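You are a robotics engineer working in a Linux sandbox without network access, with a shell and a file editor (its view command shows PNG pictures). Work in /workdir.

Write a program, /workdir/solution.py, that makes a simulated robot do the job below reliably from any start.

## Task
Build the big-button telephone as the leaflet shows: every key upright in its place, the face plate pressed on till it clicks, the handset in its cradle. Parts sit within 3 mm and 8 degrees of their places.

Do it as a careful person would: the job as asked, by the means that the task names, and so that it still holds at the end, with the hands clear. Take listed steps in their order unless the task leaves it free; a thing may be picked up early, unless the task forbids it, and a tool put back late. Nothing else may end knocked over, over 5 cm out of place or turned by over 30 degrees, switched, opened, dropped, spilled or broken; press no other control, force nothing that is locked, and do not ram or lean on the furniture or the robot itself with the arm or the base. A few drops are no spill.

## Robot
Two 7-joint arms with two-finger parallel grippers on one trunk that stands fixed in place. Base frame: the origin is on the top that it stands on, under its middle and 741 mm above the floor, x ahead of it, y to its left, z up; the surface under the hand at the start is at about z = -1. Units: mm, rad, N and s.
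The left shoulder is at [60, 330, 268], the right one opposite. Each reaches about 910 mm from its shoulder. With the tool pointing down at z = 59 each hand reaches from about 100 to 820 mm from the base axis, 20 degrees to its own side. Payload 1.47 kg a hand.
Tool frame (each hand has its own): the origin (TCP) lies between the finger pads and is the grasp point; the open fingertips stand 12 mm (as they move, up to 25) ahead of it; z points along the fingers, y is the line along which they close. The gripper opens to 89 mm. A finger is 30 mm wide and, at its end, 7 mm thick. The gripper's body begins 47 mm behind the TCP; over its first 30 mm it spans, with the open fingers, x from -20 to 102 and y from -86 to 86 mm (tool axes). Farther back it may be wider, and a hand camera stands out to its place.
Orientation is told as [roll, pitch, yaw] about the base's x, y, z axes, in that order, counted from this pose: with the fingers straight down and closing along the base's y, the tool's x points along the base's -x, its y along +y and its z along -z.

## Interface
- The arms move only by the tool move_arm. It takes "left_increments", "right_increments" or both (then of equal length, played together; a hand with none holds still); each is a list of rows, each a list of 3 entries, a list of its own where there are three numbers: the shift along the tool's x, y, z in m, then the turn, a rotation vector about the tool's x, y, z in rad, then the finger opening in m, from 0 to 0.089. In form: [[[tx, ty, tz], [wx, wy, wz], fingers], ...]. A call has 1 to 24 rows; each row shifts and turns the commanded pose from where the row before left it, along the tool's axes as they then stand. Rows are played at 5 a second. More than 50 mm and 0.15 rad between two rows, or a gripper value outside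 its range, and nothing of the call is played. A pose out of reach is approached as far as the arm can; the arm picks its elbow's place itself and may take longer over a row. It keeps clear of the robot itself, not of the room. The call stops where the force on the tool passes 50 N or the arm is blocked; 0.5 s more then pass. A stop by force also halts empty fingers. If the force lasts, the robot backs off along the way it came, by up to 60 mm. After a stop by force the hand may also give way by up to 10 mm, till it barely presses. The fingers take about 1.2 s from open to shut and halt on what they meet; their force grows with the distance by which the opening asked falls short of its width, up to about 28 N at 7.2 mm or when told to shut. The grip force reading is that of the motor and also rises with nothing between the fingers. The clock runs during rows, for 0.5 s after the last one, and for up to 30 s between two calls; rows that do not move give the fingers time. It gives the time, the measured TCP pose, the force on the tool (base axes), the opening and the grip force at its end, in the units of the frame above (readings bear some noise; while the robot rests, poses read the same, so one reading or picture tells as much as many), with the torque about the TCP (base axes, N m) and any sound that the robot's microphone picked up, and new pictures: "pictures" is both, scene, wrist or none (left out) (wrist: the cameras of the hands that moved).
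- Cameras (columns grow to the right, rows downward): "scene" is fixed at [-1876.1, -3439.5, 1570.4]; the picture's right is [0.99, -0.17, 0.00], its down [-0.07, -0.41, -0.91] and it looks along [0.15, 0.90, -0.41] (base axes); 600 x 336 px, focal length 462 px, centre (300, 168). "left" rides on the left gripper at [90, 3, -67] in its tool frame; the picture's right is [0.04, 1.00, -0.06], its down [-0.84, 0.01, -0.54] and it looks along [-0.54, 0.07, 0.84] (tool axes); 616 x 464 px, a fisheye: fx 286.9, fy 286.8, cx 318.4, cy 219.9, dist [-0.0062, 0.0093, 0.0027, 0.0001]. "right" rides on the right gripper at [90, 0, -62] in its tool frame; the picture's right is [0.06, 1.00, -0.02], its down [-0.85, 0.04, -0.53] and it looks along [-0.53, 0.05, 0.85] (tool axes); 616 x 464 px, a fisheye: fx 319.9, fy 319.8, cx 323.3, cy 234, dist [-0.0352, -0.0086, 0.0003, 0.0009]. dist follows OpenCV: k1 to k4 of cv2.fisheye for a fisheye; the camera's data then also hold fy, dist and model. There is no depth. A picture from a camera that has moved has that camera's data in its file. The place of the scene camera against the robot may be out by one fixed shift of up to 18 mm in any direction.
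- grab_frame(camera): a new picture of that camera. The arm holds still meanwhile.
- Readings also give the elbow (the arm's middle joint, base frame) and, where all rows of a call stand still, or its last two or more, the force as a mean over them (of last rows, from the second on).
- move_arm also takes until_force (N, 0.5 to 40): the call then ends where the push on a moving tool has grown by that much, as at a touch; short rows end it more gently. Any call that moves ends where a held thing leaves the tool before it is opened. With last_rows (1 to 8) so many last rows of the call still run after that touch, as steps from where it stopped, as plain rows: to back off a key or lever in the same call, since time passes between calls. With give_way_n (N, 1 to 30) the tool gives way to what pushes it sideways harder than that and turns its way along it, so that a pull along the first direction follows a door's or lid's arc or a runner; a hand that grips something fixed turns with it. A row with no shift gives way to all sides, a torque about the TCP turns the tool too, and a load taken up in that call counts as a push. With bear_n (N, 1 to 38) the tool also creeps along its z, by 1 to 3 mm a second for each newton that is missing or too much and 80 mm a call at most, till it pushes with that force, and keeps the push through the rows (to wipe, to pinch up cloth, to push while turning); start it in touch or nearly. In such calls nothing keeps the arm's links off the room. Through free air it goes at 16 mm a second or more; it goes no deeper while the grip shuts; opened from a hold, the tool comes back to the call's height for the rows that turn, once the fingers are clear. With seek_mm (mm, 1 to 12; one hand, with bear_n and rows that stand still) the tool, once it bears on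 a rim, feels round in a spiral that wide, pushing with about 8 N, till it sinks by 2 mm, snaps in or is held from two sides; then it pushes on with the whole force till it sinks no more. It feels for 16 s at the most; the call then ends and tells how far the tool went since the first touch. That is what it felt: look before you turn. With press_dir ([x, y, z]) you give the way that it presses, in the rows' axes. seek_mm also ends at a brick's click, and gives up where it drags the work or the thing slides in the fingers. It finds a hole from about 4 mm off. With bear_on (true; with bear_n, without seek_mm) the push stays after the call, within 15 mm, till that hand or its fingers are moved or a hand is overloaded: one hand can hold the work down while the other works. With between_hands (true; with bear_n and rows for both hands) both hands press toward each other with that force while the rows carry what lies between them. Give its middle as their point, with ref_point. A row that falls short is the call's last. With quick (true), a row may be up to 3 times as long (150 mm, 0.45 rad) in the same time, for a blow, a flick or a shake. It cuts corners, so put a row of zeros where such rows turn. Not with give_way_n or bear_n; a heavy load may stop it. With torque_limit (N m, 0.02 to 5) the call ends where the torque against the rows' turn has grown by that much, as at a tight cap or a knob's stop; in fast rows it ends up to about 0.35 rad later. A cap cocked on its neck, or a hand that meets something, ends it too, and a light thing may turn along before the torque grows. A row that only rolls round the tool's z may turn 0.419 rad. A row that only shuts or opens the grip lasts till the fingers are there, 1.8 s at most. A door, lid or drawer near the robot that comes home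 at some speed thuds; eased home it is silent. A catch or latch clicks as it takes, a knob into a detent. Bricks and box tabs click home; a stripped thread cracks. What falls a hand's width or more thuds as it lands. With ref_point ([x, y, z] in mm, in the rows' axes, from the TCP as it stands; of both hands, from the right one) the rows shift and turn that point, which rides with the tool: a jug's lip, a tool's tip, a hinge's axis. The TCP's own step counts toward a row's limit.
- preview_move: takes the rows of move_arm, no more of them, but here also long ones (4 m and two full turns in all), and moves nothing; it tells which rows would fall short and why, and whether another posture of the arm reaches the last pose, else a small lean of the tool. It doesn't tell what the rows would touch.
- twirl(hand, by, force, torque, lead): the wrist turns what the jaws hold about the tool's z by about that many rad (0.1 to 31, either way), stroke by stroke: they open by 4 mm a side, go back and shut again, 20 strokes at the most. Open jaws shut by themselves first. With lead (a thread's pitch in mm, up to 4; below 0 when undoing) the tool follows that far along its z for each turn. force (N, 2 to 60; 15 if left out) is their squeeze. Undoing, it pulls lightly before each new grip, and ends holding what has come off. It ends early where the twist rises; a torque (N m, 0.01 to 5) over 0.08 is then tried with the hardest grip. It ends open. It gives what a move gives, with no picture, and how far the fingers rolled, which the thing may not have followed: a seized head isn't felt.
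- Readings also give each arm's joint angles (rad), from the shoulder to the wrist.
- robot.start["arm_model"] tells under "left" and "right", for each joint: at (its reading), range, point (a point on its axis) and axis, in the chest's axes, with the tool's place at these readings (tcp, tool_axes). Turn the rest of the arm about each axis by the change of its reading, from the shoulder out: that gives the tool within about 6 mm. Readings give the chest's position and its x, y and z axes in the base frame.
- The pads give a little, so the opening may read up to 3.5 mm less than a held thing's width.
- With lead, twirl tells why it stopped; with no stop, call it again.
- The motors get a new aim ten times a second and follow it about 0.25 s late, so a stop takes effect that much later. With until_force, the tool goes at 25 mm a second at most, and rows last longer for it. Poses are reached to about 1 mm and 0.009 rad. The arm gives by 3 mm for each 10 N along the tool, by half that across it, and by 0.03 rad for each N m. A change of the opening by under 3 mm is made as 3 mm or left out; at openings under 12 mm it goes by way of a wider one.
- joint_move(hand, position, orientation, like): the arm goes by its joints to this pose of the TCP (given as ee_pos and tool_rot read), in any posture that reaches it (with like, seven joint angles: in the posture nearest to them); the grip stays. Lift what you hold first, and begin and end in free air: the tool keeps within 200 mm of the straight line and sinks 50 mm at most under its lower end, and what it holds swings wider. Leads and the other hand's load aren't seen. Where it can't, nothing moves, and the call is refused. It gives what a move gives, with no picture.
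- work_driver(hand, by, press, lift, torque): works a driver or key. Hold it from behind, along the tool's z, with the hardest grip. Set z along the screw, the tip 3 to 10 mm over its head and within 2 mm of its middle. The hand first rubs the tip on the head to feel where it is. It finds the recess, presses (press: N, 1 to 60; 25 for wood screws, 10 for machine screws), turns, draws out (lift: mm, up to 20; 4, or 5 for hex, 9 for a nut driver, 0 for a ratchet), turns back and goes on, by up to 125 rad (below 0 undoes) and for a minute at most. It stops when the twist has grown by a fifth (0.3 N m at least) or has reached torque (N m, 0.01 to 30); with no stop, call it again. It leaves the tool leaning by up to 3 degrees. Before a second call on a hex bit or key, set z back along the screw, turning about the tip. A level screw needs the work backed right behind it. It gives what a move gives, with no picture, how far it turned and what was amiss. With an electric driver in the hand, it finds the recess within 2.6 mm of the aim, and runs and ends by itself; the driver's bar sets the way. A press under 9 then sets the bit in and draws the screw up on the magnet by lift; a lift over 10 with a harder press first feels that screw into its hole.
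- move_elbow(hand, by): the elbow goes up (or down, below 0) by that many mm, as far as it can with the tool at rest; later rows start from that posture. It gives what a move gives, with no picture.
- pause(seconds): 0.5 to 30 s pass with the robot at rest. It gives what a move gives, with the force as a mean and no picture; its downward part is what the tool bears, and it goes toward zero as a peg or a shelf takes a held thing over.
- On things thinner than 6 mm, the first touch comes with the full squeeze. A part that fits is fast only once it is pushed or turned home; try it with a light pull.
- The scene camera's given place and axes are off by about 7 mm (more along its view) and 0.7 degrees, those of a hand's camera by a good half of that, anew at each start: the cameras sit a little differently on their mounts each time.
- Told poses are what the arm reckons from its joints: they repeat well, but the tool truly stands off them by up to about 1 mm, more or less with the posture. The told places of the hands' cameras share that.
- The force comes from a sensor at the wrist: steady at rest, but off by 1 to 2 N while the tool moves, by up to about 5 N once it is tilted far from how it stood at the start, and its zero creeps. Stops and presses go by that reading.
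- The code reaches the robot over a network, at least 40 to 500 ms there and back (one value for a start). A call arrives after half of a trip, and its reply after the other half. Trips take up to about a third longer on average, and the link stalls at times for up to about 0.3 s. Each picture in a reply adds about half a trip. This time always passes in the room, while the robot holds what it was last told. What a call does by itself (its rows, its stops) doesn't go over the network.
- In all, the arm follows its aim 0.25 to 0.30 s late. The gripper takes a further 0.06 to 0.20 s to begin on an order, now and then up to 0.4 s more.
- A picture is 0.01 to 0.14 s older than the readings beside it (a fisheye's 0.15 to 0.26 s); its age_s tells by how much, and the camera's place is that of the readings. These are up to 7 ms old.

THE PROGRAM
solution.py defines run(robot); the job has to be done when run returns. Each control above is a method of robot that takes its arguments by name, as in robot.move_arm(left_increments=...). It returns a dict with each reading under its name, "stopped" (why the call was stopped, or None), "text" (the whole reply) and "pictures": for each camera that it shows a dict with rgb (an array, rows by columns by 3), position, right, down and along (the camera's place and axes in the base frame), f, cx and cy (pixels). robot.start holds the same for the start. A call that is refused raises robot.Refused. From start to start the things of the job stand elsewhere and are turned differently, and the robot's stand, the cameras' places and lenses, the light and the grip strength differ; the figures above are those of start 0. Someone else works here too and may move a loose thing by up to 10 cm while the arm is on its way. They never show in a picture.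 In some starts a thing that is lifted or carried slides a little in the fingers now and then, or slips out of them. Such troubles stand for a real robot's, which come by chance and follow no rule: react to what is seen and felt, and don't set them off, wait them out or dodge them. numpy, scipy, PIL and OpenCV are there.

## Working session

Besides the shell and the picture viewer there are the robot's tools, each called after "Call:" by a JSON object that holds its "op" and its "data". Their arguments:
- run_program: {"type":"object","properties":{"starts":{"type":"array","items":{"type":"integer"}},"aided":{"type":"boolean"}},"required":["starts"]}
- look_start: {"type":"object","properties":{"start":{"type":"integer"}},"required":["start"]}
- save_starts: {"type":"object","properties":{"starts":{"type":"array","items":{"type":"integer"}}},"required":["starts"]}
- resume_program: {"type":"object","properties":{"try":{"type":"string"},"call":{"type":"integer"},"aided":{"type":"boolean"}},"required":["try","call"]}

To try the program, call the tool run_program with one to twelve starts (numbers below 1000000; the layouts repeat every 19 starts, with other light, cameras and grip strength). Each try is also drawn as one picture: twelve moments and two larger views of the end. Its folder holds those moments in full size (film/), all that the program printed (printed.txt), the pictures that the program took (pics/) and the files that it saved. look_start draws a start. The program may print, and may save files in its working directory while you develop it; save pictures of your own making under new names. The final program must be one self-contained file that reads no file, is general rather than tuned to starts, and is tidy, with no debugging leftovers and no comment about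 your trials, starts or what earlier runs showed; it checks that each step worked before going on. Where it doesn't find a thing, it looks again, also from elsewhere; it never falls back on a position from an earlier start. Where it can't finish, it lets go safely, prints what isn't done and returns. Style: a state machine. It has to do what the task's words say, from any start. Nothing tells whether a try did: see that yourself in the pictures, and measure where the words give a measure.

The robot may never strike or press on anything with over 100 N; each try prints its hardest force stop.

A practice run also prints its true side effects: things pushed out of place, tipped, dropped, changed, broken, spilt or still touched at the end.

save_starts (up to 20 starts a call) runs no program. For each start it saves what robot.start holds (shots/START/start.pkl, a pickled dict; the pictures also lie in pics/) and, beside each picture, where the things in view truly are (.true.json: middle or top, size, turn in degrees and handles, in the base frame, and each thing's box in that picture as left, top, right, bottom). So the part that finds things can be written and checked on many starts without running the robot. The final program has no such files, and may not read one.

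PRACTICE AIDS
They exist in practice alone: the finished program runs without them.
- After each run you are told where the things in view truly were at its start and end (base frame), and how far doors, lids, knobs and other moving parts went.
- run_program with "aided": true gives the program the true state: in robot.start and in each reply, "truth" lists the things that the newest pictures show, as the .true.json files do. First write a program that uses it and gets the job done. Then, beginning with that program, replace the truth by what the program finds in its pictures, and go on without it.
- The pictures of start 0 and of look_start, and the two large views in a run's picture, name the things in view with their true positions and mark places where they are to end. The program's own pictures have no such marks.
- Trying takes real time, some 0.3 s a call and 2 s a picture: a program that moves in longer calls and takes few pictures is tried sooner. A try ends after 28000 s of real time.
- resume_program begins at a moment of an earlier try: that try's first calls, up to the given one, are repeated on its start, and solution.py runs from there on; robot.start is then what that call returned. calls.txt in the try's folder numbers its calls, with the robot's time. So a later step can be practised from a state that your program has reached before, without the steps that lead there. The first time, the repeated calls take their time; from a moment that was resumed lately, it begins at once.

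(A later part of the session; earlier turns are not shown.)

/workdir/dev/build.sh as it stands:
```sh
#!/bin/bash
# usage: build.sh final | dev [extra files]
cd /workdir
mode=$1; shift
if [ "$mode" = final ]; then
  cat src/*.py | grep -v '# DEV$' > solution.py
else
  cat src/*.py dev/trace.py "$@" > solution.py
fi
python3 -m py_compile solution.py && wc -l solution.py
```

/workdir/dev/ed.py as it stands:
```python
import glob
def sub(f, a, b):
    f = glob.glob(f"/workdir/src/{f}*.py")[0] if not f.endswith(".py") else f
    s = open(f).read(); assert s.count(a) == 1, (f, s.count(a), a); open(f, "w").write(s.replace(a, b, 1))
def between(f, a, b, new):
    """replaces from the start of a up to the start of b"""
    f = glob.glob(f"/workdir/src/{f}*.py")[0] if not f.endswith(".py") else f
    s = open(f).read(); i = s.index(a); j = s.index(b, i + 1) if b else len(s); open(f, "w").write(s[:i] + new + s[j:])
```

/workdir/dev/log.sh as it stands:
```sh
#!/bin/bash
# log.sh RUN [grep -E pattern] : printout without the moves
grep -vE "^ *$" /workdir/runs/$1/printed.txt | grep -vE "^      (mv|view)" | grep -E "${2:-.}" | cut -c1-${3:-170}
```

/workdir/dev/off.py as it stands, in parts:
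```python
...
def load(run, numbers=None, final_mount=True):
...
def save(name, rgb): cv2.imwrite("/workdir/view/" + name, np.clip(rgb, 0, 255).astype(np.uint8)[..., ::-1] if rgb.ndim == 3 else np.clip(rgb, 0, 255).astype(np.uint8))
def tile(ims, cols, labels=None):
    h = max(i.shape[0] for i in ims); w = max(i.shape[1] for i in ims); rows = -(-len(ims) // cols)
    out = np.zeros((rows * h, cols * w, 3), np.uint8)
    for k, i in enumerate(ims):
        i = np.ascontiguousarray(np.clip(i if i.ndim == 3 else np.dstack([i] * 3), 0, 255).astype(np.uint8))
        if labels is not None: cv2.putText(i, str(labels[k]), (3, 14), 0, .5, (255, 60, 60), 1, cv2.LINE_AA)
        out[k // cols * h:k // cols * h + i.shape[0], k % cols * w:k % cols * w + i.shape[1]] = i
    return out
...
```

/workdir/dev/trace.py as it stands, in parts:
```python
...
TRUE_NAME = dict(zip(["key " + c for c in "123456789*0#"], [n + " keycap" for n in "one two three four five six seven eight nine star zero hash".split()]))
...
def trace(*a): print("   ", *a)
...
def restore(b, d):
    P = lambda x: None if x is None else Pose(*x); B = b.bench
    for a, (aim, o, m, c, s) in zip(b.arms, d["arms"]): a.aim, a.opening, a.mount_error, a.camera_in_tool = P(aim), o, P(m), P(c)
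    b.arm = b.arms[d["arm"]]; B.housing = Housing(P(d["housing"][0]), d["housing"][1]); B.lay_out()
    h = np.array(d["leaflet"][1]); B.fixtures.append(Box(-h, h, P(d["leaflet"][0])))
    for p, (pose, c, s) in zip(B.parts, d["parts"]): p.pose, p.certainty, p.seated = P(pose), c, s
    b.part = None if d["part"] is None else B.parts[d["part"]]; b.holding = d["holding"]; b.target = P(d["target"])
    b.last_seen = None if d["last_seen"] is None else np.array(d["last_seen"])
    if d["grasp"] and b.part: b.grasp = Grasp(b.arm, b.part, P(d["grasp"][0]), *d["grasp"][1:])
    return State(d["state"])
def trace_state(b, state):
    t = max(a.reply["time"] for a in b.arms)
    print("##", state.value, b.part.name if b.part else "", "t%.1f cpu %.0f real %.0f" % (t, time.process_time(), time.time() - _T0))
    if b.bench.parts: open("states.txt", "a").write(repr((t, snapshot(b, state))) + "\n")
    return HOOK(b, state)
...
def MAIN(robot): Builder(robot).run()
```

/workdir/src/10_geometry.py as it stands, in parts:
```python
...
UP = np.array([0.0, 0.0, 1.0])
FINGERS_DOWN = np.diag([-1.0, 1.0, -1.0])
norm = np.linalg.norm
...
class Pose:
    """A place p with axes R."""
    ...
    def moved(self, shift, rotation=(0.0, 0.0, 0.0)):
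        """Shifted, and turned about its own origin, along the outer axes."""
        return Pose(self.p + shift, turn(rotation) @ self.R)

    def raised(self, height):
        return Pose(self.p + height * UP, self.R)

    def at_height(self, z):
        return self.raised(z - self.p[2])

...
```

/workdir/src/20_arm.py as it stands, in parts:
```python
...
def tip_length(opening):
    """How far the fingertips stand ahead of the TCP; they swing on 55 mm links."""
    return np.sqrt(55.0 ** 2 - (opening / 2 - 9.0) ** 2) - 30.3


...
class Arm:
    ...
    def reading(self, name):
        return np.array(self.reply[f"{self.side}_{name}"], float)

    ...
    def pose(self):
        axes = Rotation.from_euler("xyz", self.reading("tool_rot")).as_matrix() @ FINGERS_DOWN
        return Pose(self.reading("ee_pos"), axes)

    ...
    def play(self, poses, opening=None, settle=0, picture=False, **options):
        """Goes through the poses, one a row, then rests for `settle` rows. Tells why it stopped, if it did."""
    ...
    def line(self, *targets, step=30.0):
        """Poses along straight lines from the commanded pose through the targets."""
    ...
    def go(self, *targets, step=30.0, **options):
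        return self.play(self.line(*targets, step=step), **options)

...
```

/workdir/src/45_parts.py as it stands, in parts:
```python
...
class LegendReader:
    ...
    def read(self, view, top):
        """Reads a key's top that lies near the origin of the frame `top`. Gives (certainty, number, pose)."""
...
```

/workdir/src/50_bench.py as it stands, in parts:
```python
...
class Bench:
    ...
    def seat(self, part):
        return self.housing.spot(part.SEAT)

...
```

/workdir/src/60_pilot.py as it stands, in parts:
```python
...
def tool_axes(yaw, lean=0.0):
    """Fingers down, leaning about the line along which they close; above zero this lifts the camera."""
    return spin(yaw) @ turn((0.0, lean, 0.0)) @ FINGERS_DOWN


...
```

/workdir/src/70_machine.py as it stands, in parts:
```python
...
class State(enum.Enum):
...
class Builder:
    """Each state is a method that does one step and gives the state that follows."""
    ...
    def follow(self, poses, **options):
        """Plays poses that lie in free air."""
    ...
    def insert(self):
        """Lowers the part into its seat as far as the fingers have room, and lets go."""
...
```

Call:
{"op": "run_program", "data": {"starts": [13], "aided": true}}

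```text
start 13: the program ran to its end; ended at 749 s after 461 calls; force stops 0; side effects: none; picture: runs/009_start13/film.png
truly, at the start (base frame, mm): telephone circuit board middle [496.0, -189.0, 14.0], turned 88.0 degrees; display module middle [470.0, -320.0, 11.0], turned 108.0 degrees; speaker capsule middle [213.0, -321.0, 7.0], turned -26.0 degrees; one keycap middle [271.0, -307.0, 9.0], turned -14.0 degrees; two keycap middle [414.0, -153.0, 9.0], turned 33.0 degrees; three keycap middle [488.0, -57.0, 9.0], turned 77.0 degrees; four keycap middle [210.0, -382.0, 9.0], turned -149.0 degrees; five keycap middle [240.0, -143.0, 9.0], turned -36.0 degrees; six keycap middle [544.0, 278.0, 9.0], turned -180.0 degrees; seven keycap middle [453.0, -93.0, 9.0], turned -51.0 degrees; eight keycap middle [298.0, -386.0, 9.0], turned -143.0 degrees; nine keycap middle [425.0, -210.0, 9.0], turned 35.0 degrees; star keycap middle [437.0, -362.0, 9.0], turned 85.0 degrees; zero keycap middle [382.0, -181.0, 9.0], turned -130.0 degrees; hash keycap middle [286.0, -172.0, 9.0], turned -79.0 degrees; cordless handset middle [356.0, 381.0, 22.0], turned -88.0 degrees
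truly, at the end (base frame, mm): telephone circuit board middle [407.0, 9.0, 17.0], turned 87.0 degrees; display module middle [407.0, 9.0, 23.0], turned 87.0 degrees; one keycap middle [357.0, 43.0, 32.0], turned -93.0 degrees; two keycap middle [355.0, 10.0, 32.0], turned -93.0 degrees; three keycap middle [354.0, -22.0, 33.0], turned -93.0 degrees; four keycap middle [331.0, 44.0, 32.0], turned -93.0 degrees; five keycap middle [330.0, 12.0, 32.0], turned -91.0 degrees; six keycap middle [328.0, -21.0, 31.0], turned -93.0 degrees; seven keycap middle [305.0, 45.0, 32.0], turned -94.0 degrees; eight keycap middle [304.0, 14.0, 31.0], turned -93.0 degrees; nine keycap middle [303.0, -19.0, 32.0], turned -93.0 degrees; zero keycap middle [278.0, 15.0, 32.0], turned -93.0 degrees; hash keycap middle [277.0, -18.0, 31.0], turned -93.0 degrees; cordless handset middle [355.0, 113.0, 36.0], turned -93.0 degrees; face plate middle [351.0, 11.0, 32.0], turned -93.0 degrees; price card middle [613.0, -730.0, 154.0], turned -127.0 degrees
```

```bash
cd /workdir; dev/log.sh 009_start13 . 130 | grep -v "^## \(choose\|pick\|insert\|check\|align\)" | grep -v "note\|free\|refit" | head -75; dev/log.sh 009_start13 "^[a-zN]"
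```

```text
## survey  t0.0 cpu 0 real 0
    housing [np.float64(0.92), np.float64(0.92), np.float64(0.92)] (346.1, 50.0, 25.0) yaw -92.6 tilt 0.0 1.0217722327833914
    CAL 0.91 (350.6, 45.8, 22.5) yaw -92.4 tilt 0.0 1.0258 [-1.37  2.4   3.57] [ 0.   -0.64 -0.56]
    housing [np.float64(0.92), np.float64(0.93), np.float64(0.92)] (350.4, 42.9, 25.0) yaw -92.9 tilt 0.0 1.0362180803481125
    CAL 0.93 (350.5, 44.9, 23.3) yaw -92.8 tilt 0.0 1.0321 [ 2.8  -1.29  2.98] [ 0.03 -0.07  0.07]
    leaflet 0.77 [561.58  12.98  -4.36] -94.1 416
## inspect circuit board t51.8 cpu 12 real 64
    inspect 0.93 (495.9, -188.5, 8.9) yaw 88.4 tilt 0.4
    pick 0.92 (495.8, -188.5, 9.0) yaw 88.4 tilt 0.0 lean 0.00 open 50 TRUE-est [ 0.2 -0.5 -0.1] yaw -0 tilt 0
    hold 0.87 d [-0.67 -0.13  0.46] deg [-0.07 -0.18  0.13] TRUE-est [ 0.7 -0.1  0.1] yaw 0 tilt 0
    over [ 0.48  0.23 15.67] [ 0.1  -0.19  0.14] entry 11.3 rest 0.0
    height 11.1 [ 0.3 -0.1  0.2]
    height after seek -0.2 [-2.1  5.6  3.7] [ 0.18 -0.32 -0.23]
## press circuit board t99.8 cpu 13 real 163
    touch -1.2 [ 0.1 -0.2  0.4]
    bear 10 -1.8 [-1.7 -1.7 10.2]
    bear 20 -3.8 [ 3.  -0.7 13.1]
    bear 36 -9.8 [ 2.6 -6.9 36.3]
    check 0.55 (2.2, -0.9, -2.5) yaw 0.1 tilt 2.0 TRUE-est [-0.6  0.6 -0.4] yaw -180 tilt 0
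## inspect speaker t111.3 cpu 13 real 190
## search speaker t111.3 cpu 13 real 190
## inspect speaker t125.9 cpu 15 real 206
    inspect 1.00 (212.8, -322.1, 1.6) yaw 12.6 tilt 1.1
    pick 0.40 (213.7, -322.0, -1.6) yaw 12.6 tilt 0.0 lean 0.00 open 51 TRUE-est [-0.7  1.   2.9] yaw -39 tilt 0
speaker, pick: it has moved
## inspect speaker t138.4 cpu 16 real 217
    inspect 0.99 (212.5, -321.4, 0.9) yaw 12.6 tilt 0.9
    pick 0.91 (212.8, -321.7, 0.3) yaw 12.6 tilt 0.0 lean 0.00 open 51 TRUE-est [0.2 0.7 1.1] yaw -39 tilt 0
    hold 0.71 d [-0.54 -0.06 -0.01] deg [ 0.05 -0.91  0.  ] TRUE-est [-0.7 -0.8  2.1] yaw -39 tilt 0
    over [-0.56  0.17  7.39] [-0.05  0.13  0.21] entry 3.9 rest 0.0
    height 0.8 [0.3 0.2 0.7]
## press speaker t160.0 cpu 18 real 245
    touch 1.2 [0.2 0.9 1.9]
    bear 10 1.1 [-1.   3.1  7.3]
    bear 20 0.3 [-6.6  2.8 21.5]
    bear 36 0.5 [-14.7   4.6  39. ]
    check 0.72 (-0.2, 0.8, -0.7) yaw 0.0 tilt 0.1 TRUE-est [ 0.7 -0.2  1.1] yaw 112 tilt 0
## inspect display t171.8 cpu 18 real 272
    inspect 0.98 (469.3, -319.9, 1.7) yaw 108.1 tilt 0.9
    pick 0.97 (469.0, -320.0, 1.8) yaw 108.1 tilt 0.0 lean 0.00 open 44 TRUE-est [ 1.  -0.   0.3] yaw -0 tilt 0
    hold 0.75 d [ 0.59 -0.3   0.96] deg [-0.06  0.12  0.21] TRUE-est [ 0.9 -0.6  0.2] yaw 0 tilt 0
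    over [ 0.23  0.22 11.93] [ 0.12  0.05 -0.07] entry 8.5 rest 0.0
    height -0.2 [ 0.2 -0.1  0.7]
## press display t199.3 cpu 18 real 305
    touch -0.8 [0.5 0.1 0.7]
    bear 10 -0.9 [-1.5 -1.9  9.4]
    bear 20 -1.2 [-5.4 -6.  19.9]
    bear 36 -1.4 [-6.4 -9.5 33.8]
    check 0.97 (-1.5, -0.1, 0.0) yaw -0.5 tilt 0.2 TRUE-est [ 0.3  0.5 -0.2] yaw 180 tilt 0
## inspect key 1 t210.9 cpu 19 real 330
    pick 0.93 (271.1, -306.1, 0.0) yaw -14.0 tilt 0.0 lean 0.00 open 43 TRUE-est [-0.1 -0.9  2.2] yaw -0 tilt 0
    hold 0.93 d [-0.19  0.28  0.44] deg [-0.06  0.74 -0.03] TRUE-est [-0.3 -0.9  2.4] yaw 0 tilt 0
    over [-0.15  0.1  15.07] [ 0.06  0.05 -0.27] entry 10.9 rest 0.0
    height 5.5 [-0.8  0.9 -4.3]
## press key 1 t239.5 cpu 19 real 363
    touch 8.0 [-0.4  0.3  0.2]
    bear 10 7.1 [-3.2  1.8  9. ]
    bear 20 2.8 [-5.4  7.  19.9]
    bear 36 2.6 [-10.4  12.   34.2]
    check 0.92 (-0.0, 1.6, -0.6) yaw 0.1 tilt 4.4 TRUE-est [ 0.2 -0.2  2.7] yaw -1 tilt 5
## inspect key 2 t250.1 cpu 19 real 388
    pick 0.94 (413.9, -152.4, 0.8) yaw 33.2 tilt 0.0 lean 0.00 open 36 TRUE-est [ 0.1 -0.6  1.4] yaw -0 tilt 0
    hold 0.90 d [0.35 0.38 0.95] deg [-0.02  2.29  0.11] TRUE-est [0.1 0.  2.3] yaw -0 tilt 0
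    over [ 0.57  0.69 14.43] [ 0.16 -0.2   0.19] entry 10.9 rest 0.0
    height 5.5 [ 0.3 -0.6 -1.3]
## press key 2 t275.8 cpu 20 real 422
    touch 7.7 [-0.3  0.5  0.4]
    bear 10 6.0 [-1.6  3.5 10.1]
    bear 20 2.7 [-5.4  5.3 19.7]
    bear 36 2.6 [-10.1   9.7  34. ]
    check 0.85 (-0.2, -0.0, 1.4) yaw 0.1 tilt 3.9 TRUE-est [ 0.8 -0.   4.1] yaw -0 tilt 4
## inspect key 3 t286.4 cpu 20 real 443
    pick 0.40 (487.3, -56.7, 1.4) yaw 77.6 tilt 0.0 lean 0.00 open 36 TRUE-est [ 0.7 -0.3  0.8] yaw -1 tilt 0
key 3, pick: it has moved
## inspect key 3 t292.0 cpu 20 real 449
speaker, pick: it has moved
key 3, pick: it has moved
key 3, pick: it has moved
key 5, pick: it has moved
face plate, pick: stopped in row 2 (right hand): the held thing left the tool; the commanded pose is now the measured one
```

```bash
cd /workdir; F=runs/009_start13/printed.txt; awk '/## insert key 1 /,/## choose key 1/' $F | cut -c1-330 | sed 's/ q \[[^]]*\]//' | cut -c1-250; echo ...; awk '/## pick face plate/,/## withdraw/' $F | sed 's/ q \[[^]]*\]//; s/; the commanded pose is now the measured one//' | grep -v "note\|free" | grep -E "^##|^    [a-z]|stopped|sound|click|view|bear" | cut -c1-260; dev/log.sh 009_start13 "bear 36|touch" | tr -d '\n' | sed 's/ \+/ /g' | cut -c1-1200
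```

```text
## insert key 1 t233.3 cpu 19 real 353
      mv l t234.9 n3 [355.1  43.4  69.3] rot [ 0.  -0.5 -2.4] e [-0.1  0.1  0.2] F [-0.1  0.2 -0.1] w 26.9 27.5   
    over [-0.15  0.1  15.07] [ 0.06  0.05 -0.27] entry 10.9 rest 0.0
      mv l t236.7 n7 [355.2  43.6  59.7] rot [ 0.1 -0.4 -2.4] e [0.  0.2 9.5] F [-0.8  0.9 -4.3] w 26.9 28.1 {'until_force': 5.0} stopped in row 6 (left hand): the force on the tool changed by as much as was asked; the commanded pose now lies on the 
    height 5.5 [-0.8  0.9 -4.3]
      mv l t238.3 n1 [356.1  43.   59.9] rot [ 0.  -0.6 -2.4] e [ 0.9 -0.6  0.2] F [-0.3  0.3 -0.1] w 30.8 0.1   
      mv l t239.5 n2 [355.   43.3  73.6] rot [ 0.1 -0.5 -2.4] e [-0.2 -0.3  1.5] F [ 0.   0.1 -0.3] w 30.8 0.1   
## press key 1 t239.5 cpu 19 real 363
      mv l t240.9 n3 [355.3  43.2  73.9] rot [ 0.  -0.5 -2.4] e [-0.4 -0.4  1. ] F [-0.1  0.3 -0.2] w 0.0 22.6   
      mv l t242.4 n10 [355.8  43.1  67.6] rot [ 0.1 -0.5 -2.4] e [ 0.1 -0.5 24. ] F [-0.4  0.3  0.2] w 0.0 23.0 {'until_force': 4} stopped in row 4 (left hand): the force on the tool changed by as much as was asked; the commanded pose now lies on the
    touch 8.0 [-0.4  0.3  0.2]
      mv l t244.2 n5 [355.9  42.2  66.7] rot [ 0.  -0.5 -2.5] e [ 0.1 -0.9 -0.9] F [-3.2  1.8  9. ] w 0.0 22.2 {'bear_n': 10}  
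    bear 10 7.1 [-3.2  1.8  9. ]
      mv l t246.0 n5 [356.3  42.3  62.4] rot [ 0.1 -0.5 -2.4] e [ 0.4  0.1 -4.3] F [-5.4  7.  19.9] w 0.0 22.0 {'bear_n': 20}  
    bear 20 2.8 [-5.4  7.  19.9]
      mv l t247.8 n5 [356.6  42.3  62.2] rot [-0.3 -0.3 -2.4] e [ 0.3  0.  -0.2] F [-10.4  12.   34.2] w 0.0 22.0 {'bear_n': 36}  
    bear 36 2.6 [-10.4  12.   34.2]
      mv l t248.7 n1 [356.4  42.2  62.8] rot [-0.4 -0.5 -2.3] e [ -0.2  -0.1 -14.4] F [1.  1.1 2.3] w 0.0 22.5   
## check key 1 t248.7 cpu 19 real 385
      mv l t250.1 n3 [355.3  43.4  82.1] rot [-0.1 -0.3 -2.3] e [ -1.3   1.1 -15. ] F [-0.1  0.1 -0.3] w 59.7 0.1   
      view 30
    refit 0.93 (351.8, 45.1, 22.5) yaw -92.4 tilt 0.0 [ 0.15 -0.34  0.39]
    check 0.92 (-0.0, 1.6, -0.6) yaw 0.1 tilt 4.4 TRUE-est [ 0.2 -0.2  2.7] yaw -1 tilt 5
## choose key 1 t250.1 cpu 19 real 388
...
## pick face plate t675.0 cpu 28 real 1066
      view 85
    pick 0.88 (343.4, 255.5, 8.9) yaw -90.7 tilt 0.0 lean 0.00 open 29 TRUE-est [ 0.6  0.5 -0.2] yaw -0 tilt 0
      mv r t683.8 n2 [371.9 255.2  53.7] rot [  0.   -0.1 -90.8] e [-0.4  0.1  0. ] F [0.4 0.1 0.2] w 0.0 18.7  stopped in row 2 (right hand): the held thing left the tool 
face plate, pick: stopped in row 2 (right hand): the held thing left the tool
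## inspect face plate t683.8 cpu 28 real 1075
      view 86
    inspect 1.00 (344.0, 255.7, 8.6) yaw -91.0 tilt 0.3
## pick face plate t685.9 cpu 28 real 1078
      view 87
    pick 0.92 (343.9, 255.7, 9.0) yaw -90.9 tilt 0.0 lean 0.00 open 29 TRUE-est [ 0.1  0.3 -0.3] yaw -0 tilt 0
## align face plate t694.3 cpu 29 real 1087
      view 88
    hold 0.76 d [-0.27  0.23 -0.13] deg [-0.13 -0.   -0.17] 
    refit 0.96 (351.9, 45.5, 23.5) yaw -92.8 tilt 0.0 [ 0.38  0.14 -0.33]
## insert face plate t697.5 cpu 29 real 1091
    over [-0.17  0.17 17.45] [0.23 0.14 0.08] entry 13.4 rest 0.0
      mv r t701.3 n8 [379.2   9.5  56.1] rot [ -0.3   0.4 -92.8] e [ 0.  -0.3  6.2] F [-0.3 -0.4  1. ] w 14.0 28.2 {'until_force': 5.0} stopped in row 8 (right hand): the force on the tool changed by as much as was asked; the commanded pose now lies on the row
    height 2.2 [-0.3 -0.4  1. ]
## press face plate t704.0 cpu 29 real 1103
      mv r t706.9 n8 [379.5  10.1  65.7] rot [  0.1  -0.2 -92.8] e [ 0.2  0.6 17.6] F [-0.5 -0.1  0.9] w 0.0 22.1 {'until_force': 4} stopped in row 4 (right hand): the force on the tool changed by as much as was asked; the commanded pose now lies on the row's 
    touch 1.6 [-0.5 -0.1  0.9]
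      mv r t708.7 n5 [379.8  10.6  65.4] rot [  0.1  -0.1 -92.7] e [ 0.3  0.5 -0.3] F [-3.4 -2.1  9.4] w 0.0 21.5 {'bear_n': 10}  
    bear 10 1.3 [-3.4 -2.1  9.4]
      mv r t710.5 n5 [380.3  10.7  65. ] rot [  0.    0.  -92.7] e [ 0.5  0.1 -0.4] F [-6.7 -5.9 19.8] w 0.0 21.9 {'bear_n': 20}  
    bear 20 0.9 [-6.7 -5.9 19.8]
      mv r t712.2 n5 [379.8  10.7  64.2] rot [ -0.1  -0.1 -92.7] e [-0.5  0.  -0.8] F [-13.3 -12.4  38.2] w 0.0 21.9 {'bear_n': 36}  ['heard: snap']
    bear 36 0.1 [-13.3 -12.4  38.2]
## check face plate t713.2 cpu 29 real 1123
      view 89
    refit 0.93 (351.6, 45.6, 23.5) yaw -92.7 tilt 0.0 [-0.29  0.09 -0.05]
    check 0.52 (0.0, 0.4, 1.5) yaw 0.0 tilt 1.0 
## choose face plate t714.6 cpu 29 real 1126
## inspect handset t714.6 cpu 29 real 1126
      view 90
    inspect 0.99 (355.9, 380.6, 0.6) yaw 92.3 tilt 0.7
## pick handset t723.7 cpu 29 real 1135
      view 91
    pick 0.92 (355.7, 380.5, 0.1) yaw 92.3 tilt 0.0 lean 0.00 open 63 TRUE-est [ 1.3 -0.5  1.3] yaw 180 tilt 0
## align handset t732.8 cpu 29 real 1146
      view 92
    hold 0.89 d [ 0.84 -0.37  0.5 ] deg [ 0.18 -0.21 -0.16] TRUE-est [0.4 0.2 2. ] yaw 180 tilt 0
    refit 0.00 (351.6, 45.6, 23.5) yaw -92.7 tilt 0.0 [0. 0. 0.]
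## insert handset t736.0 cpu 29 real 1151
    over [-0.25 -0.74 14.66] [-0.23 -0.29 -0.03] entry 10.3 rest 0.0
      mv l t740.1 n7 [355.  114.   55.3] rot [  0.3   0.4 177.1] e [ 0.3 -0.4  4.5] F [ 0.5  0.3 -0.7] w 47.2 26.9 {'until_force': 5.0} stopped in row 7 (left hand): the force on the tool changed by as much as was asked; the commanded pose now lies on the row'
    height 0.5 [ 0.5  0.3 -0.7]
## press handset t742.9 cpu 29 real 1160
## check handset t742.9 cpu 29 real 1160
      view 93
    refit 0.94 (352.8, 46.4, 22.8) yaw -92.4 tilt 0.0 [ 1.21  0.79 -0.66]
    check 0.88 (2.0, -1.4, 1.0) yaw -0.3 tilt 0.5 TRUE-est [-0.8 -2.5  2.9] yaw -1 tilt 0
## choose handset t744.2 cpu 29 real 1162
## withdraw  t744.2 cpu 29 real 1162
 touch -1.2 [ 0.1 -0.2 0.4] bear 36 -9.8 [ 2.6 -6.9 36.3] touch 1.2 [0.2 0.9 1.9] bear 36 0.5 [-14.7 4.6 39. ] touch -0.8 [0.5 0.1 0.7] bear 36 -1.4 [-6.4 -9.5 33.8] touch 8.0 [-0.4 0.3 0.2] bear 36 2.6 [-10.4 12. 34.2] touch 7.7 [-0.3 0.5 0.4] bear 36 2.6 [-10.1 9.7 34. ] touch 7.1 [ 0. 0.1 -0.2] bear 36 4.6 [-8.9 12.6 35.3] touch 7.7 [-0.5 0.4 0.5] bear 36 2.4 [-10.4 10.5 34.7] touch 7.8 [0. 0.6 0.3] bear 36 2.2 [-10. 13.7 36.8] touch 6.9 [-0.2 0.6 0.1] bear 36 2.0 [-12.9 8.6 36.3] touch 9.5 [-0.4 0.2 -0.1] bear 36 2.6 [-12.6 11.5 36.9] touch 5.3 [-0.1 0.1 0.2] bear 36 0.5 [ -8. -13.1 35.8] touch 8.1 [ 0.1 0.1 -0.2] bear 36 0.6 [ -9.5 -11.9 35.5] touch 5.3 [0.1 0.1 0.2] bear 36 0.3 [ -8.3 -13.3 35.5] touch 6.9 [0.1 0.1 0.1] bear 36 0.1 [ -6.8 -12.3 34.6] touch 5.6 [ 0.3 -0.2 0.1] bear 36 0.2 [ -6.9 -11.8 33.6] touch 1.6 [-0.5 -0.1 0.9] bear 36 0.1 [-13.3 -12.4 38.2]
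```

```bash
cd /workdir; F=runs/009_start13/printed.txt; grep -m1 "now lies on" $F | sed 's/.*now lies/now lies/'; grep -m2 "seek_mm" $F | sed 's/.*seek_mm/seek_mm/'; grep "heard" $F | sed 's/ \[.*heard/ heard/' | tr -d '\n'; echo;  dev/log.sh 009_start13 "^## insert key|hold|height|check [0-9]" | sed -n '10,70p' | sed 's/ t[0-9].*real.*//; s/ \+/ /g' | cut -c1-120; awk '/## pick face plate/,/## inspect face/' $F | grep " mv " | sed 's/ q \[[^]]*\]//' | cut -c1-150 | head -6
cat > /tmp/a.py <<'EOF'
import sys; sys.path.insert(0, "/workdir/dev")
from off import *
ns = [11, 12, 21, 22, 25, 29, 41, 42, 82, 83, 88, 89, 92, 93, 18]
V = load("009_start13", ns)
save("a.png", tile([cv2.resize(V[n].raw[20:420, 60:560], None, fx=.78, fy=.78, interpolation=cv2.INTER_AREA) for n in ns], 5, ns))
EOF
python3 /tmp/a.py
```

```text
now lies on the row's line, as far along as the tool got 
seek_mm': 3.0}  ['the right tool went since the first touch: [-0.1, -1.4, 0.0]']
seek_mm': 3.0} stopped in row 3 (left hand): it sank and bears again, or is held from two sides; the commanded pose is now the measured one ['the left tool went since the first touch: [-1.0, -0.8, -4.2]']
      mv r t712.2 n5 heard: snap']
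 check 0.97 (-1.5, -0.1, 0.0) yaw -0.5 tilt 0.2 TRUE-est [ 0.3 0.5 -0.2] yaw 180 tilt 0
 hold 0.93 d [-0.19 0.28 0.44] deg [-0.06 0.74 -0.03] TRUE-est [-0.3 -0.9 2.4] yaw 0 tilt 0
## insert key 1
 height 5.5 [-0.8 0.9 -4.3]
 check 0.92 (-0.0, 1.6, -0.6) yaw 0.1 tilt 4.4 TRUE-est [ 0.2 -0.2 2.7] yaw -1 tilt 5
 hold 0.90 d [0.35 0.38 0.95] deg [-0.02 2.29 0.11] TRUE-est [0.1 0. 2.3] yaw -0 tilt 0
## insert key 2
 height 5.5 [ 0.3 -0.6 -1.3]
 check 0.85 (-0.2, -0.0, 1.4) yaw 0.1 tilt 3.9 TRUE-est [ 0.8 -0. 4.1] yaw -0 tilt 4
 hold 0.99 d [-0.61 0.34 0.64] deg [-0.05 1.95 0.03] TRUE-est [ 0.5 -1.6 1.7] yaw -0 tilt 0
## insert key 3
 height 9.0 [-0.5 0.4 0.2]
 height after seek 4.7 [-1.4 -2.1 -0.7] [-1.24 -1.02 4.74]
 check 0.85 (-1.1, -0.4, 1.4) yaw -0.6 tilt 5.1 TRUE-est [ 0.7 -1.1 4.3] yaw -1 tilt 7
 hold 0.91 d [ 0.44 -0.11 1.49] deg [ 0.07 1.43 -0.03] TRUE-est [ 0.8 -0.4 1.3] yaw -0 tilt 1
## insert key 4
 height 5.9 [ 0.1 -0.1 -0.5]
 check 0.83 (0.9, -1.3, -0.5) yaw -0.3 tilt 1.3 TRUE-est [ 0.7 -0.4 2.8] yaw -1 tilt 2
 hold 0.98 d [-0.03 0.11 0.94] deg [ 0.06 1.62 -0.09] TRUE-est [ 0.6 -0.7 1.5] yaw 0 tilt 0
## insert key 5
 height 7.9 [0. 0.4 0.9]
 check 0.78 (-1.0, 0.1, -0.4) yaw -0.2 tilt 1.0 TRUE-est [ 0.5 -1.1 2.1] yaw -1 tilt 0
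 hold 0.80 d [ 2.53 -0.13 0.98] deg [ 0.05 2.56 -0.48] TRUE-est [-2.3 -0.5 -1.1] yaw -1 tilt 0
## insert key 6
 height 13.8 [-0.3 0.4 0. ]
 height after seek 8.2 [0.4 0.3 0.5] [ 2.37 -0.04 8.23]
 check 0.89 (0.2, -1.1, -0.4) yaw 1.3 tilt 1.8 TRUE-est [ 1.7 -1.1 2. ] yaw 0 tilt 0
 hold 0.98 d [0.13 0.24 0.66] deg [ 0.07 3.25 -0.04] TRUE-est [ 0.7 -0.8 1.7] yaw 0 tilt 0
## insert key 7
 height 8.3 [-1.6 1.3 4.3]
 check 0.90 (-0.1, -0.2, -0.1) yaw -0.3 tilt 3.8 TRUE-est [ 0.1 -1.7 2.9] yaw -1 tilt 5
 hold 0.90 d [-0.43 -0.09 0.65] deg [-0.03 1.17 0.05] TRUE-est [-0.3 0.4 0.1] yaw 0 tilt 0
## insert key 8
 height 7.9 [0.2 0.8 1.9]
 check 0.76 (-0.3, 1.1, 0.4) yaw -0.5 tilt 0.5 TRUE-est [0.7 0.3 0.5] yaw -0 tilt 0
 hold 0.96 d [-0.95 -0.11 0.14] deg [ 0.01 0.84 -0.23] TRUE-est [1.3 0.2 0.9] yaw -0 tilt 0
## insert key 9
 height 8.5 [0.2 0.3 0.2]
 check 0.85 (-0.3, -0.5, 0.3) yaw 0.7 tilt 3.9 TRUE-est [1. 0.7 1.3] yaw -0 tilt 4
 hold 0.91 d [ 1.23 -0.3 0.15] deg [-0.04 3.6 0.28] TRUE-est [ 0.2 -0.2 -0.7] yaw 1 tilt 0
## insert key *
 height 8.4 [-0.1 0.1 0. ]
 check 0.91 (0.9, 0.5, -0.3) yaw 0.3 tilt 1.8 TRUE-est [0.7 0. 0.3] yaw -0 tilt 0
 hold 1.00 d [-0.25 -0.25 1.19] deg [-0.02 2.93 0.05] TRUE-est [0.6 0.7 0.1] yaw -0 tilt 1
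## insert key 0
 height 8.1 [-0.2 0.2 0. ]
 check 0.81 (1.1, -0.0, -0.8) yaw 0.0 tilt 1.7 TRUE-est [1. 0.6 0.4] yaw -0 tilt 1
 hold 1.00 d [-0.56 -0.24 0.9 ] deg [-0.02 2.56 0.18] TRUE-est [ 0.4 0.4 -0.1] yaw -0 tilt 0
## insert key #
 height 8.0 [-0.1 -0.2 1.3]
 check 0.85 (-0.0, 0.5, -0.1) yaw -0.2 tilt 1.9 TRUE-est [0.8 0.5 0.4] yaw -0 tilt 0
 hold 0.76 d [-0.27 0.23 -0.13] deg [-0.13 -0. -0.17] 
 height 2.2 [-0.3 -0.4 1. ]
 check 0.52 (0.0, 0.4, 1.5) yaw 0.0 tilt 1.0 
 hold 0.89 d [ 0.84 -0.37 0.5 ] deg [ 0.18 -0.21 -0.16] TRUE-est [0.4 0.2 2. ] yaw 180 tilt 0
 height 0.5 [ 0.5 0.3 -0.7]
 check 0.88 (2.0, -1.4, 1.0) yaw -0.3 tilt 0.5 TRUE-est [-0.8 -2.5 2.9] yaw -1 tilt 0
      mv r t677.6 n5 [371.8 255.1  65.2] rot [  0.    0.3 -90.8] e [-0.4 -0.1  0.1] F [ 0.2  0.2 -0.1] w 28.9 0.0   
      mv r t678.8 n1 [371.8 255.1  65.1] rot [  0.    0.3 -90.8] e [-0.5 -0.  -0. ] F [0.2 0.2 0. ] w 28.9 0.1   
      mv r t680.6 n4 [371.8 255.1  39.7] rot [  0.   -0.1 -90.8] e [-0.5 -0.   0. ] F [0.1 0.  0.5] w 28.9 0.0 {'until_force': 5.0}  
      mv r t682.2 n1 [371.8 254.9  38.8] rot [  0.   -0.2 -90.8] e [-0.5 -0.2 -0.9] F [ 0.1 -0.1 -0.1] w 14.0 27.9   
      mv r t683.8 n2 [371.9 255.2  53.7] rot [  0.   -0.1 -90.8] e [-0.4  0.1  0. ] F [0.4 0.1 0.2] w 0.0 18.7  stopped in row 2 (right hand): the hel
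      mv r t688.5 n5 [372.4 254.8  63.9] rot [  0.    0.2 -90.8] e [-0.5 -0.3 -0.1] F [0.3 0.1 0.2] w 28.9 0.0   
```

View /workdir/view/a.png

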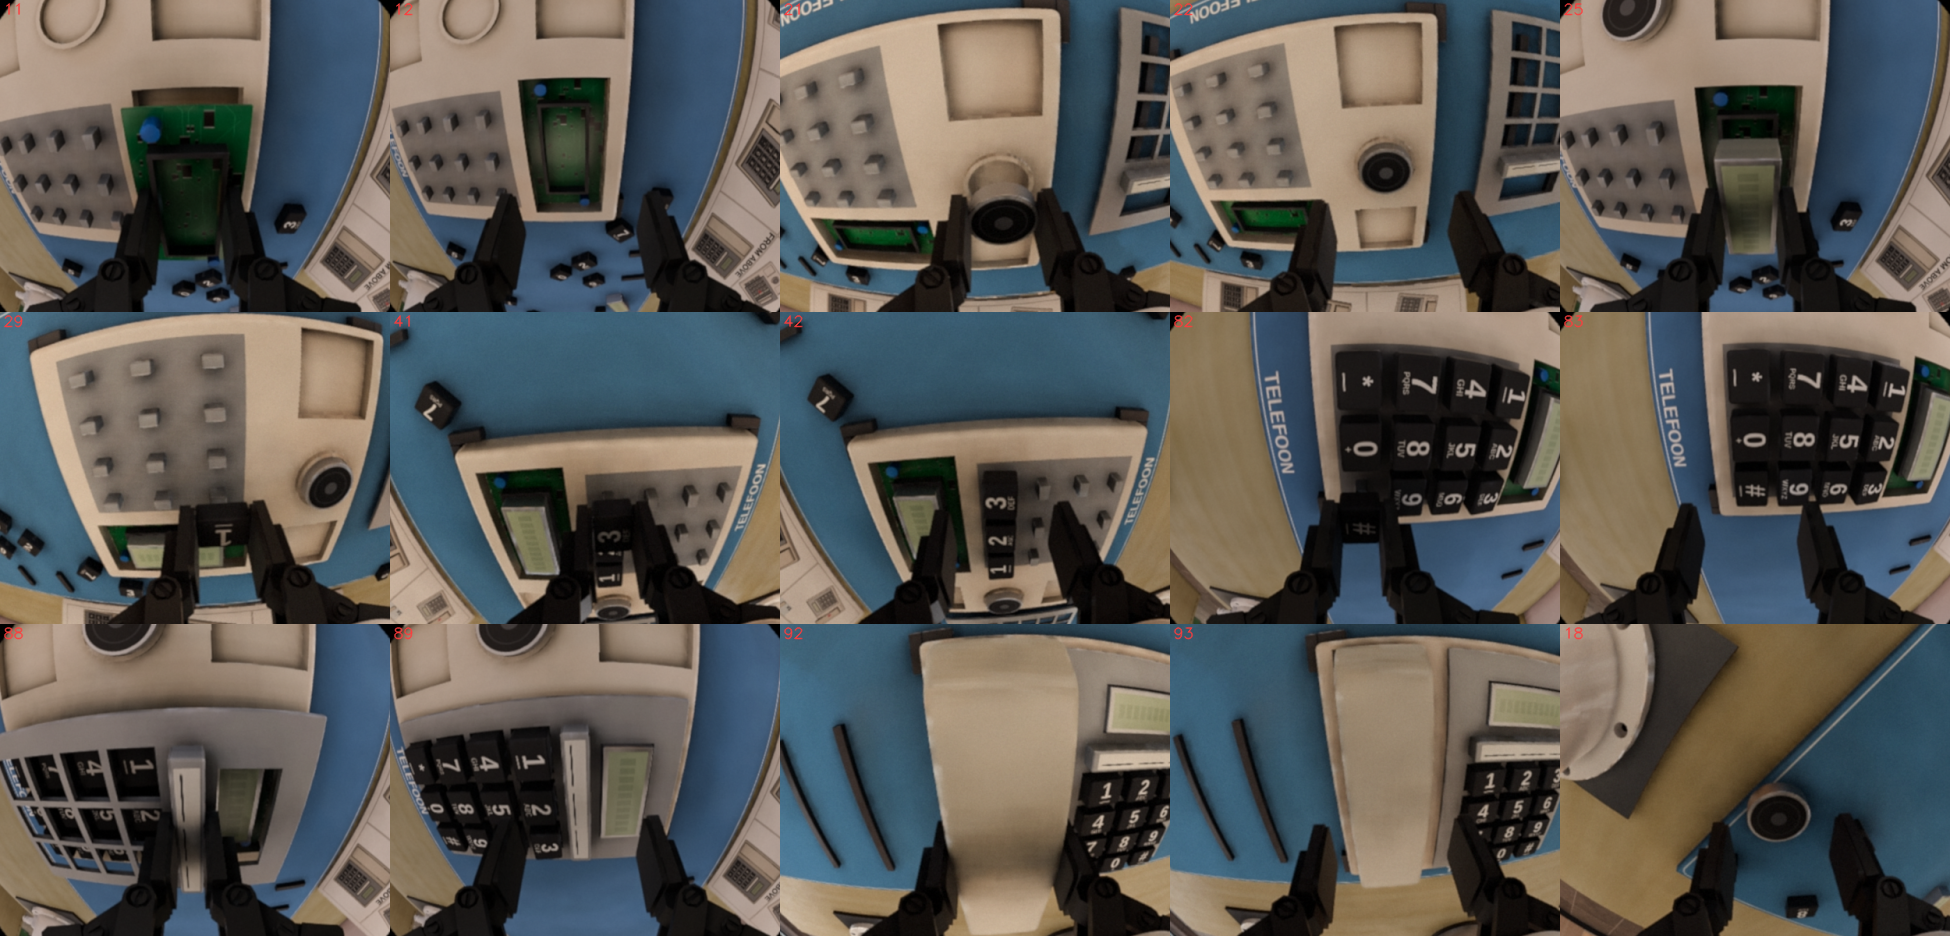

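```bash
cd /workdir; cat > dev/resume.py <<'EOF'
#!/usr/bin/env python3
"""resume.py RUN 'state part' [occurrence] [extra.py] : builds a dev solution that resumes there; prints the call number"""
import sys, re, subprocess
run, what = sys.argv[1:3]; occ = int(sys.argv[3]) if len(sys.argv) > 3 else 0; extra = sys.argv[4:]
d = f"/workdir/runs/{run}/"
lines = [l for l in open(d + "printed.txt") if l.startswith("## ") and not l.startswith("## survey")]
snaps = open(d + "states.txt").read().splitlines()
i = [k for k, l in enumerate(lines) if l.startswith("## " + what + " t")][occ]
t, snap = eval(snaps[i].replace("np.float64", ""))
calls = [l for l in open(d + "calls.txt")]
open("/tmp/resume_main.py", "w").write(f"\nSNAP = {snap!r}\ndef MAIN(robot):\n    b = Builder(robot); b.run(restore(b, SNAP))\n")
subprocess.run(["/workdir/dev/build.sh", "dev", "/tmp/resume_main.py"] + extra)
print(lines[i].strip()); print("".join(l[:90].rstrip() + "\n" for l in calls if any(abs(float(x) - t) < .16 for x in re.findall(r"\d+\.\d+", l[:40])[:1])))
EOF
chmod +x dev/resume.py; head -5 runs/009_start13/calls.txt | cut -c1-200; dev/log.sh 009_start13 "bear|touch" | awk '{printf "%s ", ($1=="touch")?"| "$2:$3}'; echo
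cat > /tmp/x.py <<'EOF'
def press(self):
    part, arm = self.part, self.arm
    spot, opening, force = part.PRESS
    top = self.bench.seat(part)(part.scale * np.array(spot))
    home = Pose(top + tip_length(opening) * UP, tool_axes(Pose(R=arm.aim.R @ FINGERS_DOWN).yaw))
    self.follow(arm.line(home.at_height(arm.aim.p[2])), opening=opening, picture=True)
    print("    BEFORE", FRESH.get(TRUE_NAME[part.name]))
    h = lambda tag: trace("X", tag, "%.1f" % (arm.pose.p[2] - home.p[2]), (arm.pose.p - home.p)[:2], arm.force, arm.reading("wrist_torque"))
    m = part.number % 3
    inward = np.r_[(arm.shoulder - home.p)[:2], 0]; inward /= norm(inward)
    arm.go(home.raised(-16), step=3.0, until_force=3); h("touch")
    if m == 0:
        for f in (10, 16, 22, 34):
            arm.play([], settle=4, bear_n=f, give_way_n=1); h("give %d" % f)
    elif m == 1:
        for k in range(16):
            arm.go(arm.aim.moved(-UP + np.r_[arm.force[:2], 0] * .15)); h("step %s" % (arm.aim.p - home.p))
            if arm.force[2] > 30: break
    else:
        arm.go(arm.aim.moved(20 * (-UP + .25 * inward)), step=4, until_force=32); h("slant")
    arm.go(arm.aim.raised(15), step=15.0)
    return State.CHECK
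Builder.press = press
def HOOK(b, state): return State.DONE if b.bench.keys[2].seated else state
EOF
dev/resume.py 009_start13 "press key 1" 0 /tmp/x.py
```

```text
1 0.2 s preview_move
2 5.8 s move_arm
3 9.9 s move_arm
4 10.2 s preview_move
5 12.6 s move_arm
| -1.2 -1.8 -3.8 -9.8 | 1.2 1.1 0.3 0.5 | -0.8 -0.9 -1.2 -1.4 | 8.0 7.1 2.8 2.6 | 7.7 6.0 2.7 2.6 | 7.1 5.8 5.4 4.6 | 7.7 5.4 2.6 2.4 | 7.8 2.7 2.4 2.2 | 6.9 3.2 2.3 2.0 | 9.5 6.2 2.8 2.6 | 5.3 0.9 0.6 0.5 | 8.1 5.5 0.8 0.6 | 5.3 1.2 0.5 0.3 | 6.9 3.6 0.3 0.1 | 5.6 1.8 0.4 0.2 | 1.6 1.3 0.9 0.1 
1506 solution.py
## press key 1 t239.5 cpu 19 real 363
127 239.5 s move_arm
```

Call:
{"op": "resume_program", "data": {"try": "009_start13", "call": 127, "aided": true}}

```text
start 13: the program crashed; ended at 240 s after 0 calls; force stops 0; side effects: none; picture: runs/010_start13/film.png
truly, at the start (base frame, mm): telephone circuit board middle [496.0, -189.0, 14.0], turned 88.0 degrees; display module middle [470.0, -320.0, 11.0], turned 108.0 degrees; speaker capsule middle [213.0, -321.0, 7.0], turned -26.0 degrees; one keycap middle [271.0, -307.0, 9.0], turned -14.0 degrees; two keycap middle [414.0, -153.0, 9.0], turned 33.0 degrees; three keycap middle [488.0, -57.0, 9.0], turned 77.0 degrees; four keycap middle [210.0, -382.0, 9.0], turned -149.0 degrees; five keycap middle [240.0, -143.0, 9.0], turned -36.0 degrees; six keycap middle [544.0, 278.0, 9.0], turned -180.0 degrees; seven keycap middle [453.0, -93.0, 9.0], turned -51.0 degrees; eight keycap middle [298.0, -386.0, 9.0], turned -143.0 degrees; nine keycap middle [425.0, -210.0, 9.0], turned 35.0 degrees; star keycap middle [437.0, -362.0, 9.0], turned 85.0 degrees; zero keycap middle [382.0, -181.0, 9.0], turned -130.0 degrees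; hash keycap middle [286.0, -172.0, 9.0], turned -79.0 degrees; cordless handset middle [356.0, 381.0, 22.0], turned -88.0 degrees
truly, at the end (base frame, mm): telephone circuit board middle [406.0, 9.0, 17.0], turned 87.0 degrees; display module middle [406.0, 9.0, 23.0], turned 87.0 degrees; speaker capsule middle [355.0, 115.0, 29.0], turned 20.0 degrees; one keycap middle [356.0, 43.0, 37.0], turned -92.0 degrees; two keycap middle [414.0, -153.0, 9.0], turned 33.0 degrees; three keycap middle [488.0, -57.0, 9.0], turned 77.0 degrees; four keycap middle [210.0, -382.0, 9.0], turned -149.0 degrees; five keycap middle [240.0, -143.0, 9.0], turned -36.0 degrees; six keycap middle [544.0, 278.0, 9.0], turned -180.0 degrees; seven keycap middle [453.0, -93.0, 9.0], turned -51.0 degrees; eight keycap middle [298.0, -386.0, 9.0], turned -143.0 degrees; nine keycap middle [425.0, -210.0, 9.0], turned 35.0 degrees; star keycap middle [437.0, -362.0, 9.0], turned 85.0 degrees; zero keycap middle [382.0, -181.0, 9.0], turned -130.0 degrees; hash keycap middle [286.0, -172.0, 9.0], turned -79.0 degrees; cordless handset middle [356.0, 381.0, 22.0], turned -88.0 degrees
                                                                                                                                                                                                                                                                                                                                                                                                                                                                                                                                                                                                                                                                                                                                                                                                                                                                                                                                                                                                                                                                                                                                                                                                                                                            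                                                                                                                                                                                                                                                                                                                                                                                                                   
Traceback (most recent call last):
  File "solution.py", line 1475, in run
    try: MAIN(robot)
         ~~~~^^^^^^^
  File "solution.py", line 1482, in MAIN
    b = Builder(robot); b.run(restore(b, SNAP))
  File "solution.py", line 1120, in __init__
    self.arms = [Arm(robot, "left"), Arm(robot, "right")]
                 ~~~^^^^^^^^^^^^^^^
  File "solution.py", line 183, in __init__
    self.camera_in_tool = self.pose.inverse() @ View(self).camera
                                                ~~~~^^^^^^
  File "solution.py", line 310, in __init__
    picture = arm.reply["pictures"][arm.side]
              ~~~~~~~~~~~~~~~~~~~~~^^^^^^^^^^
KeyError: 'left'
```

```bash
cd /workdir; PYTHONPATH=dev python3 - <<'EOF'
from ed import *
sub("dev/resume.py", "def MAIN(robot):\\n", "def MAIN(robot):\\n    fake_start(robot)\\n")
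sub("dev/trace.py", "def HOOK(b, state)", '''def fake_start(robot):
    pic = dict(rgb=np.zeros((4, 4, 3)), f=1, cx=0, cy=0, dist=[0] * 4, right=[1, 0, 0], down=[0, 1, 0], along=[0, 0, 1], position=[0, 0, 0])
    robot.start["pictures"] = dict(left=pic, right=pic)
    robot.start.setdefault("arm_model", {s: dict(point=[0, [60, y, 0]]) for s, y in (("left", 330), ("right", -330))})
def HOOK(b, state)''')
sub("dev/trace.py", "    b.arm = b.arms[d[\"arm\"]];", "    b.robot.start[\"pictures\"] = {}\n    b.arm = b.arms[d[\"arm\"]];")
EOF
dev/resume.py 009_start13 "press key 1" 0 /tmp/x.py
```

```text
1512 solution.py
## press key 1 t239.5 cpu 19 real 363
127 239.5 s move_arm
```

Call:
{"op": "resume_program", "data": {"try": "009_start13", "call": 127, "aided": true}}

```text
start 13: the program crashed; ended at 333 s after 67 calls; force stops 0; side effects: none; picture: runs/011_start13/film.png
truly, at the start (base frame, mm): telephone circuit board middle [496.0, -189.0, 14.0], turned 88.0 degrees; display module middle [470.0, -320.0, 11.0], turned 108.0 degrees; speaker capsule middle [213.0, -321.0, 7.0], turned -26.0 degrees; one keycap middle [271.0, -307.0, 9.0], turned -14.0 degrees; two keycap middle [414.0, -153.0, 9.0], turned 33.0 degrees; three keycap middle [488.0, -57.0, 9.0], turned 77.0 degrees; four keycap middle [210.0, -382.0, 9.0], turned -149.0 degrees; five keycap middle [240.0, -143.0, 9.0], turned -36.0 degrees; six keycap middle [544.0, 278.0, 9.0], turned -180.0 degrees; seven keycap middle [453.0, -93.0, 9.0], turned -51.0 degrees; eight keycap middle [298.0, -386.0, 9.0], turned -143.0 degrees; nine keycap middle [425.0, -210.0, 9.0], turned 35.0 degrees; star keycap middle [437.0, -362.0, 9.0], turned 85.0 degrees; zero keycap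 middle [382.0, -181.0, 9.0], turned -130.0 degrees; hash keycap middle [286.0, -172.0, 9.0], turned -79.0 degrees; cordless handset middle [356.0, 381.0, 22.0], turned -88.0 degrees
truly, at the end (base frame, mm): telephone circuit board middle [406.0, 9.0, 17.0], turned 87.0 degrees; display module middle [406.0, 9.0, 23.0], turned 87.0 degrees; speaker capsule middle [355.0, 115.0, 29.0], turned 20.0 degrees; one keycap middle [356.0, 43.0, 31.0], turned -93.0 degrees; two keycap middle [354.0, 10.0, 31.0], turned -93.0 degrees; three keycap middle [353.0, -23.0, 31.0], turned -93.0 degrees; four keycap middle [210.0, -382.0, 9.0], turned -149.0 degrees; five keycap middle [240.0, -143.0, 9.0], turned -36.0 degrees; seven keycap middle [453.0, -93.0, 9.0], turned -51.0 degrees; eight keycap middle [298.0, -386.0, 9.0], turned -143.0 degrees; nine keycap middle [425.0, -210.0, 9.0], turned 35.0 degrees; star keycap middle [437.0, -362.0, 9.0], turned 85.0 degrees; zero keycap middle [382.0, -181.0, 9.0], turned -130.0 degrees; hash keycap middle [286.0, -172.0, 9.0], turned -79.0 degrees; cordless handset middle [356.0, 381.0, 22.0], turned -88.0 degrees; face plate middle [343.0, 256.0, 17.0], turned -91.0 degrees
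                                                                                                                                                                                                                                                                                                                                                                                                                                                                                                                                                                                                                                                                                                                                                                                                                                                                                                                                                                                                                                                                                                                                                                                                                                                                                                                                                                                                                                                                                                                                                                                                                                                                                                                                                                                                                                                                                                                           
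Traceback (most recent call last):
  File "solution.py", line 1480, in run
    try: MAIN(robot)
         ~~~~^^^^^^^
  File "solution.py", line 1488, in MAIN
    b = Builder(robot); b.run(restore(b, SNAP))
                        ~~~~~^^^^^^^^^^^^^^^^^^
  File "solution.py", line 1133, in run
    state = getattr(self, state.value)()
            ~~~~~~~^^^^^^^^^^^^^^^^^^^
AttributeError: 'Builder' object has no attribute 'done'
```

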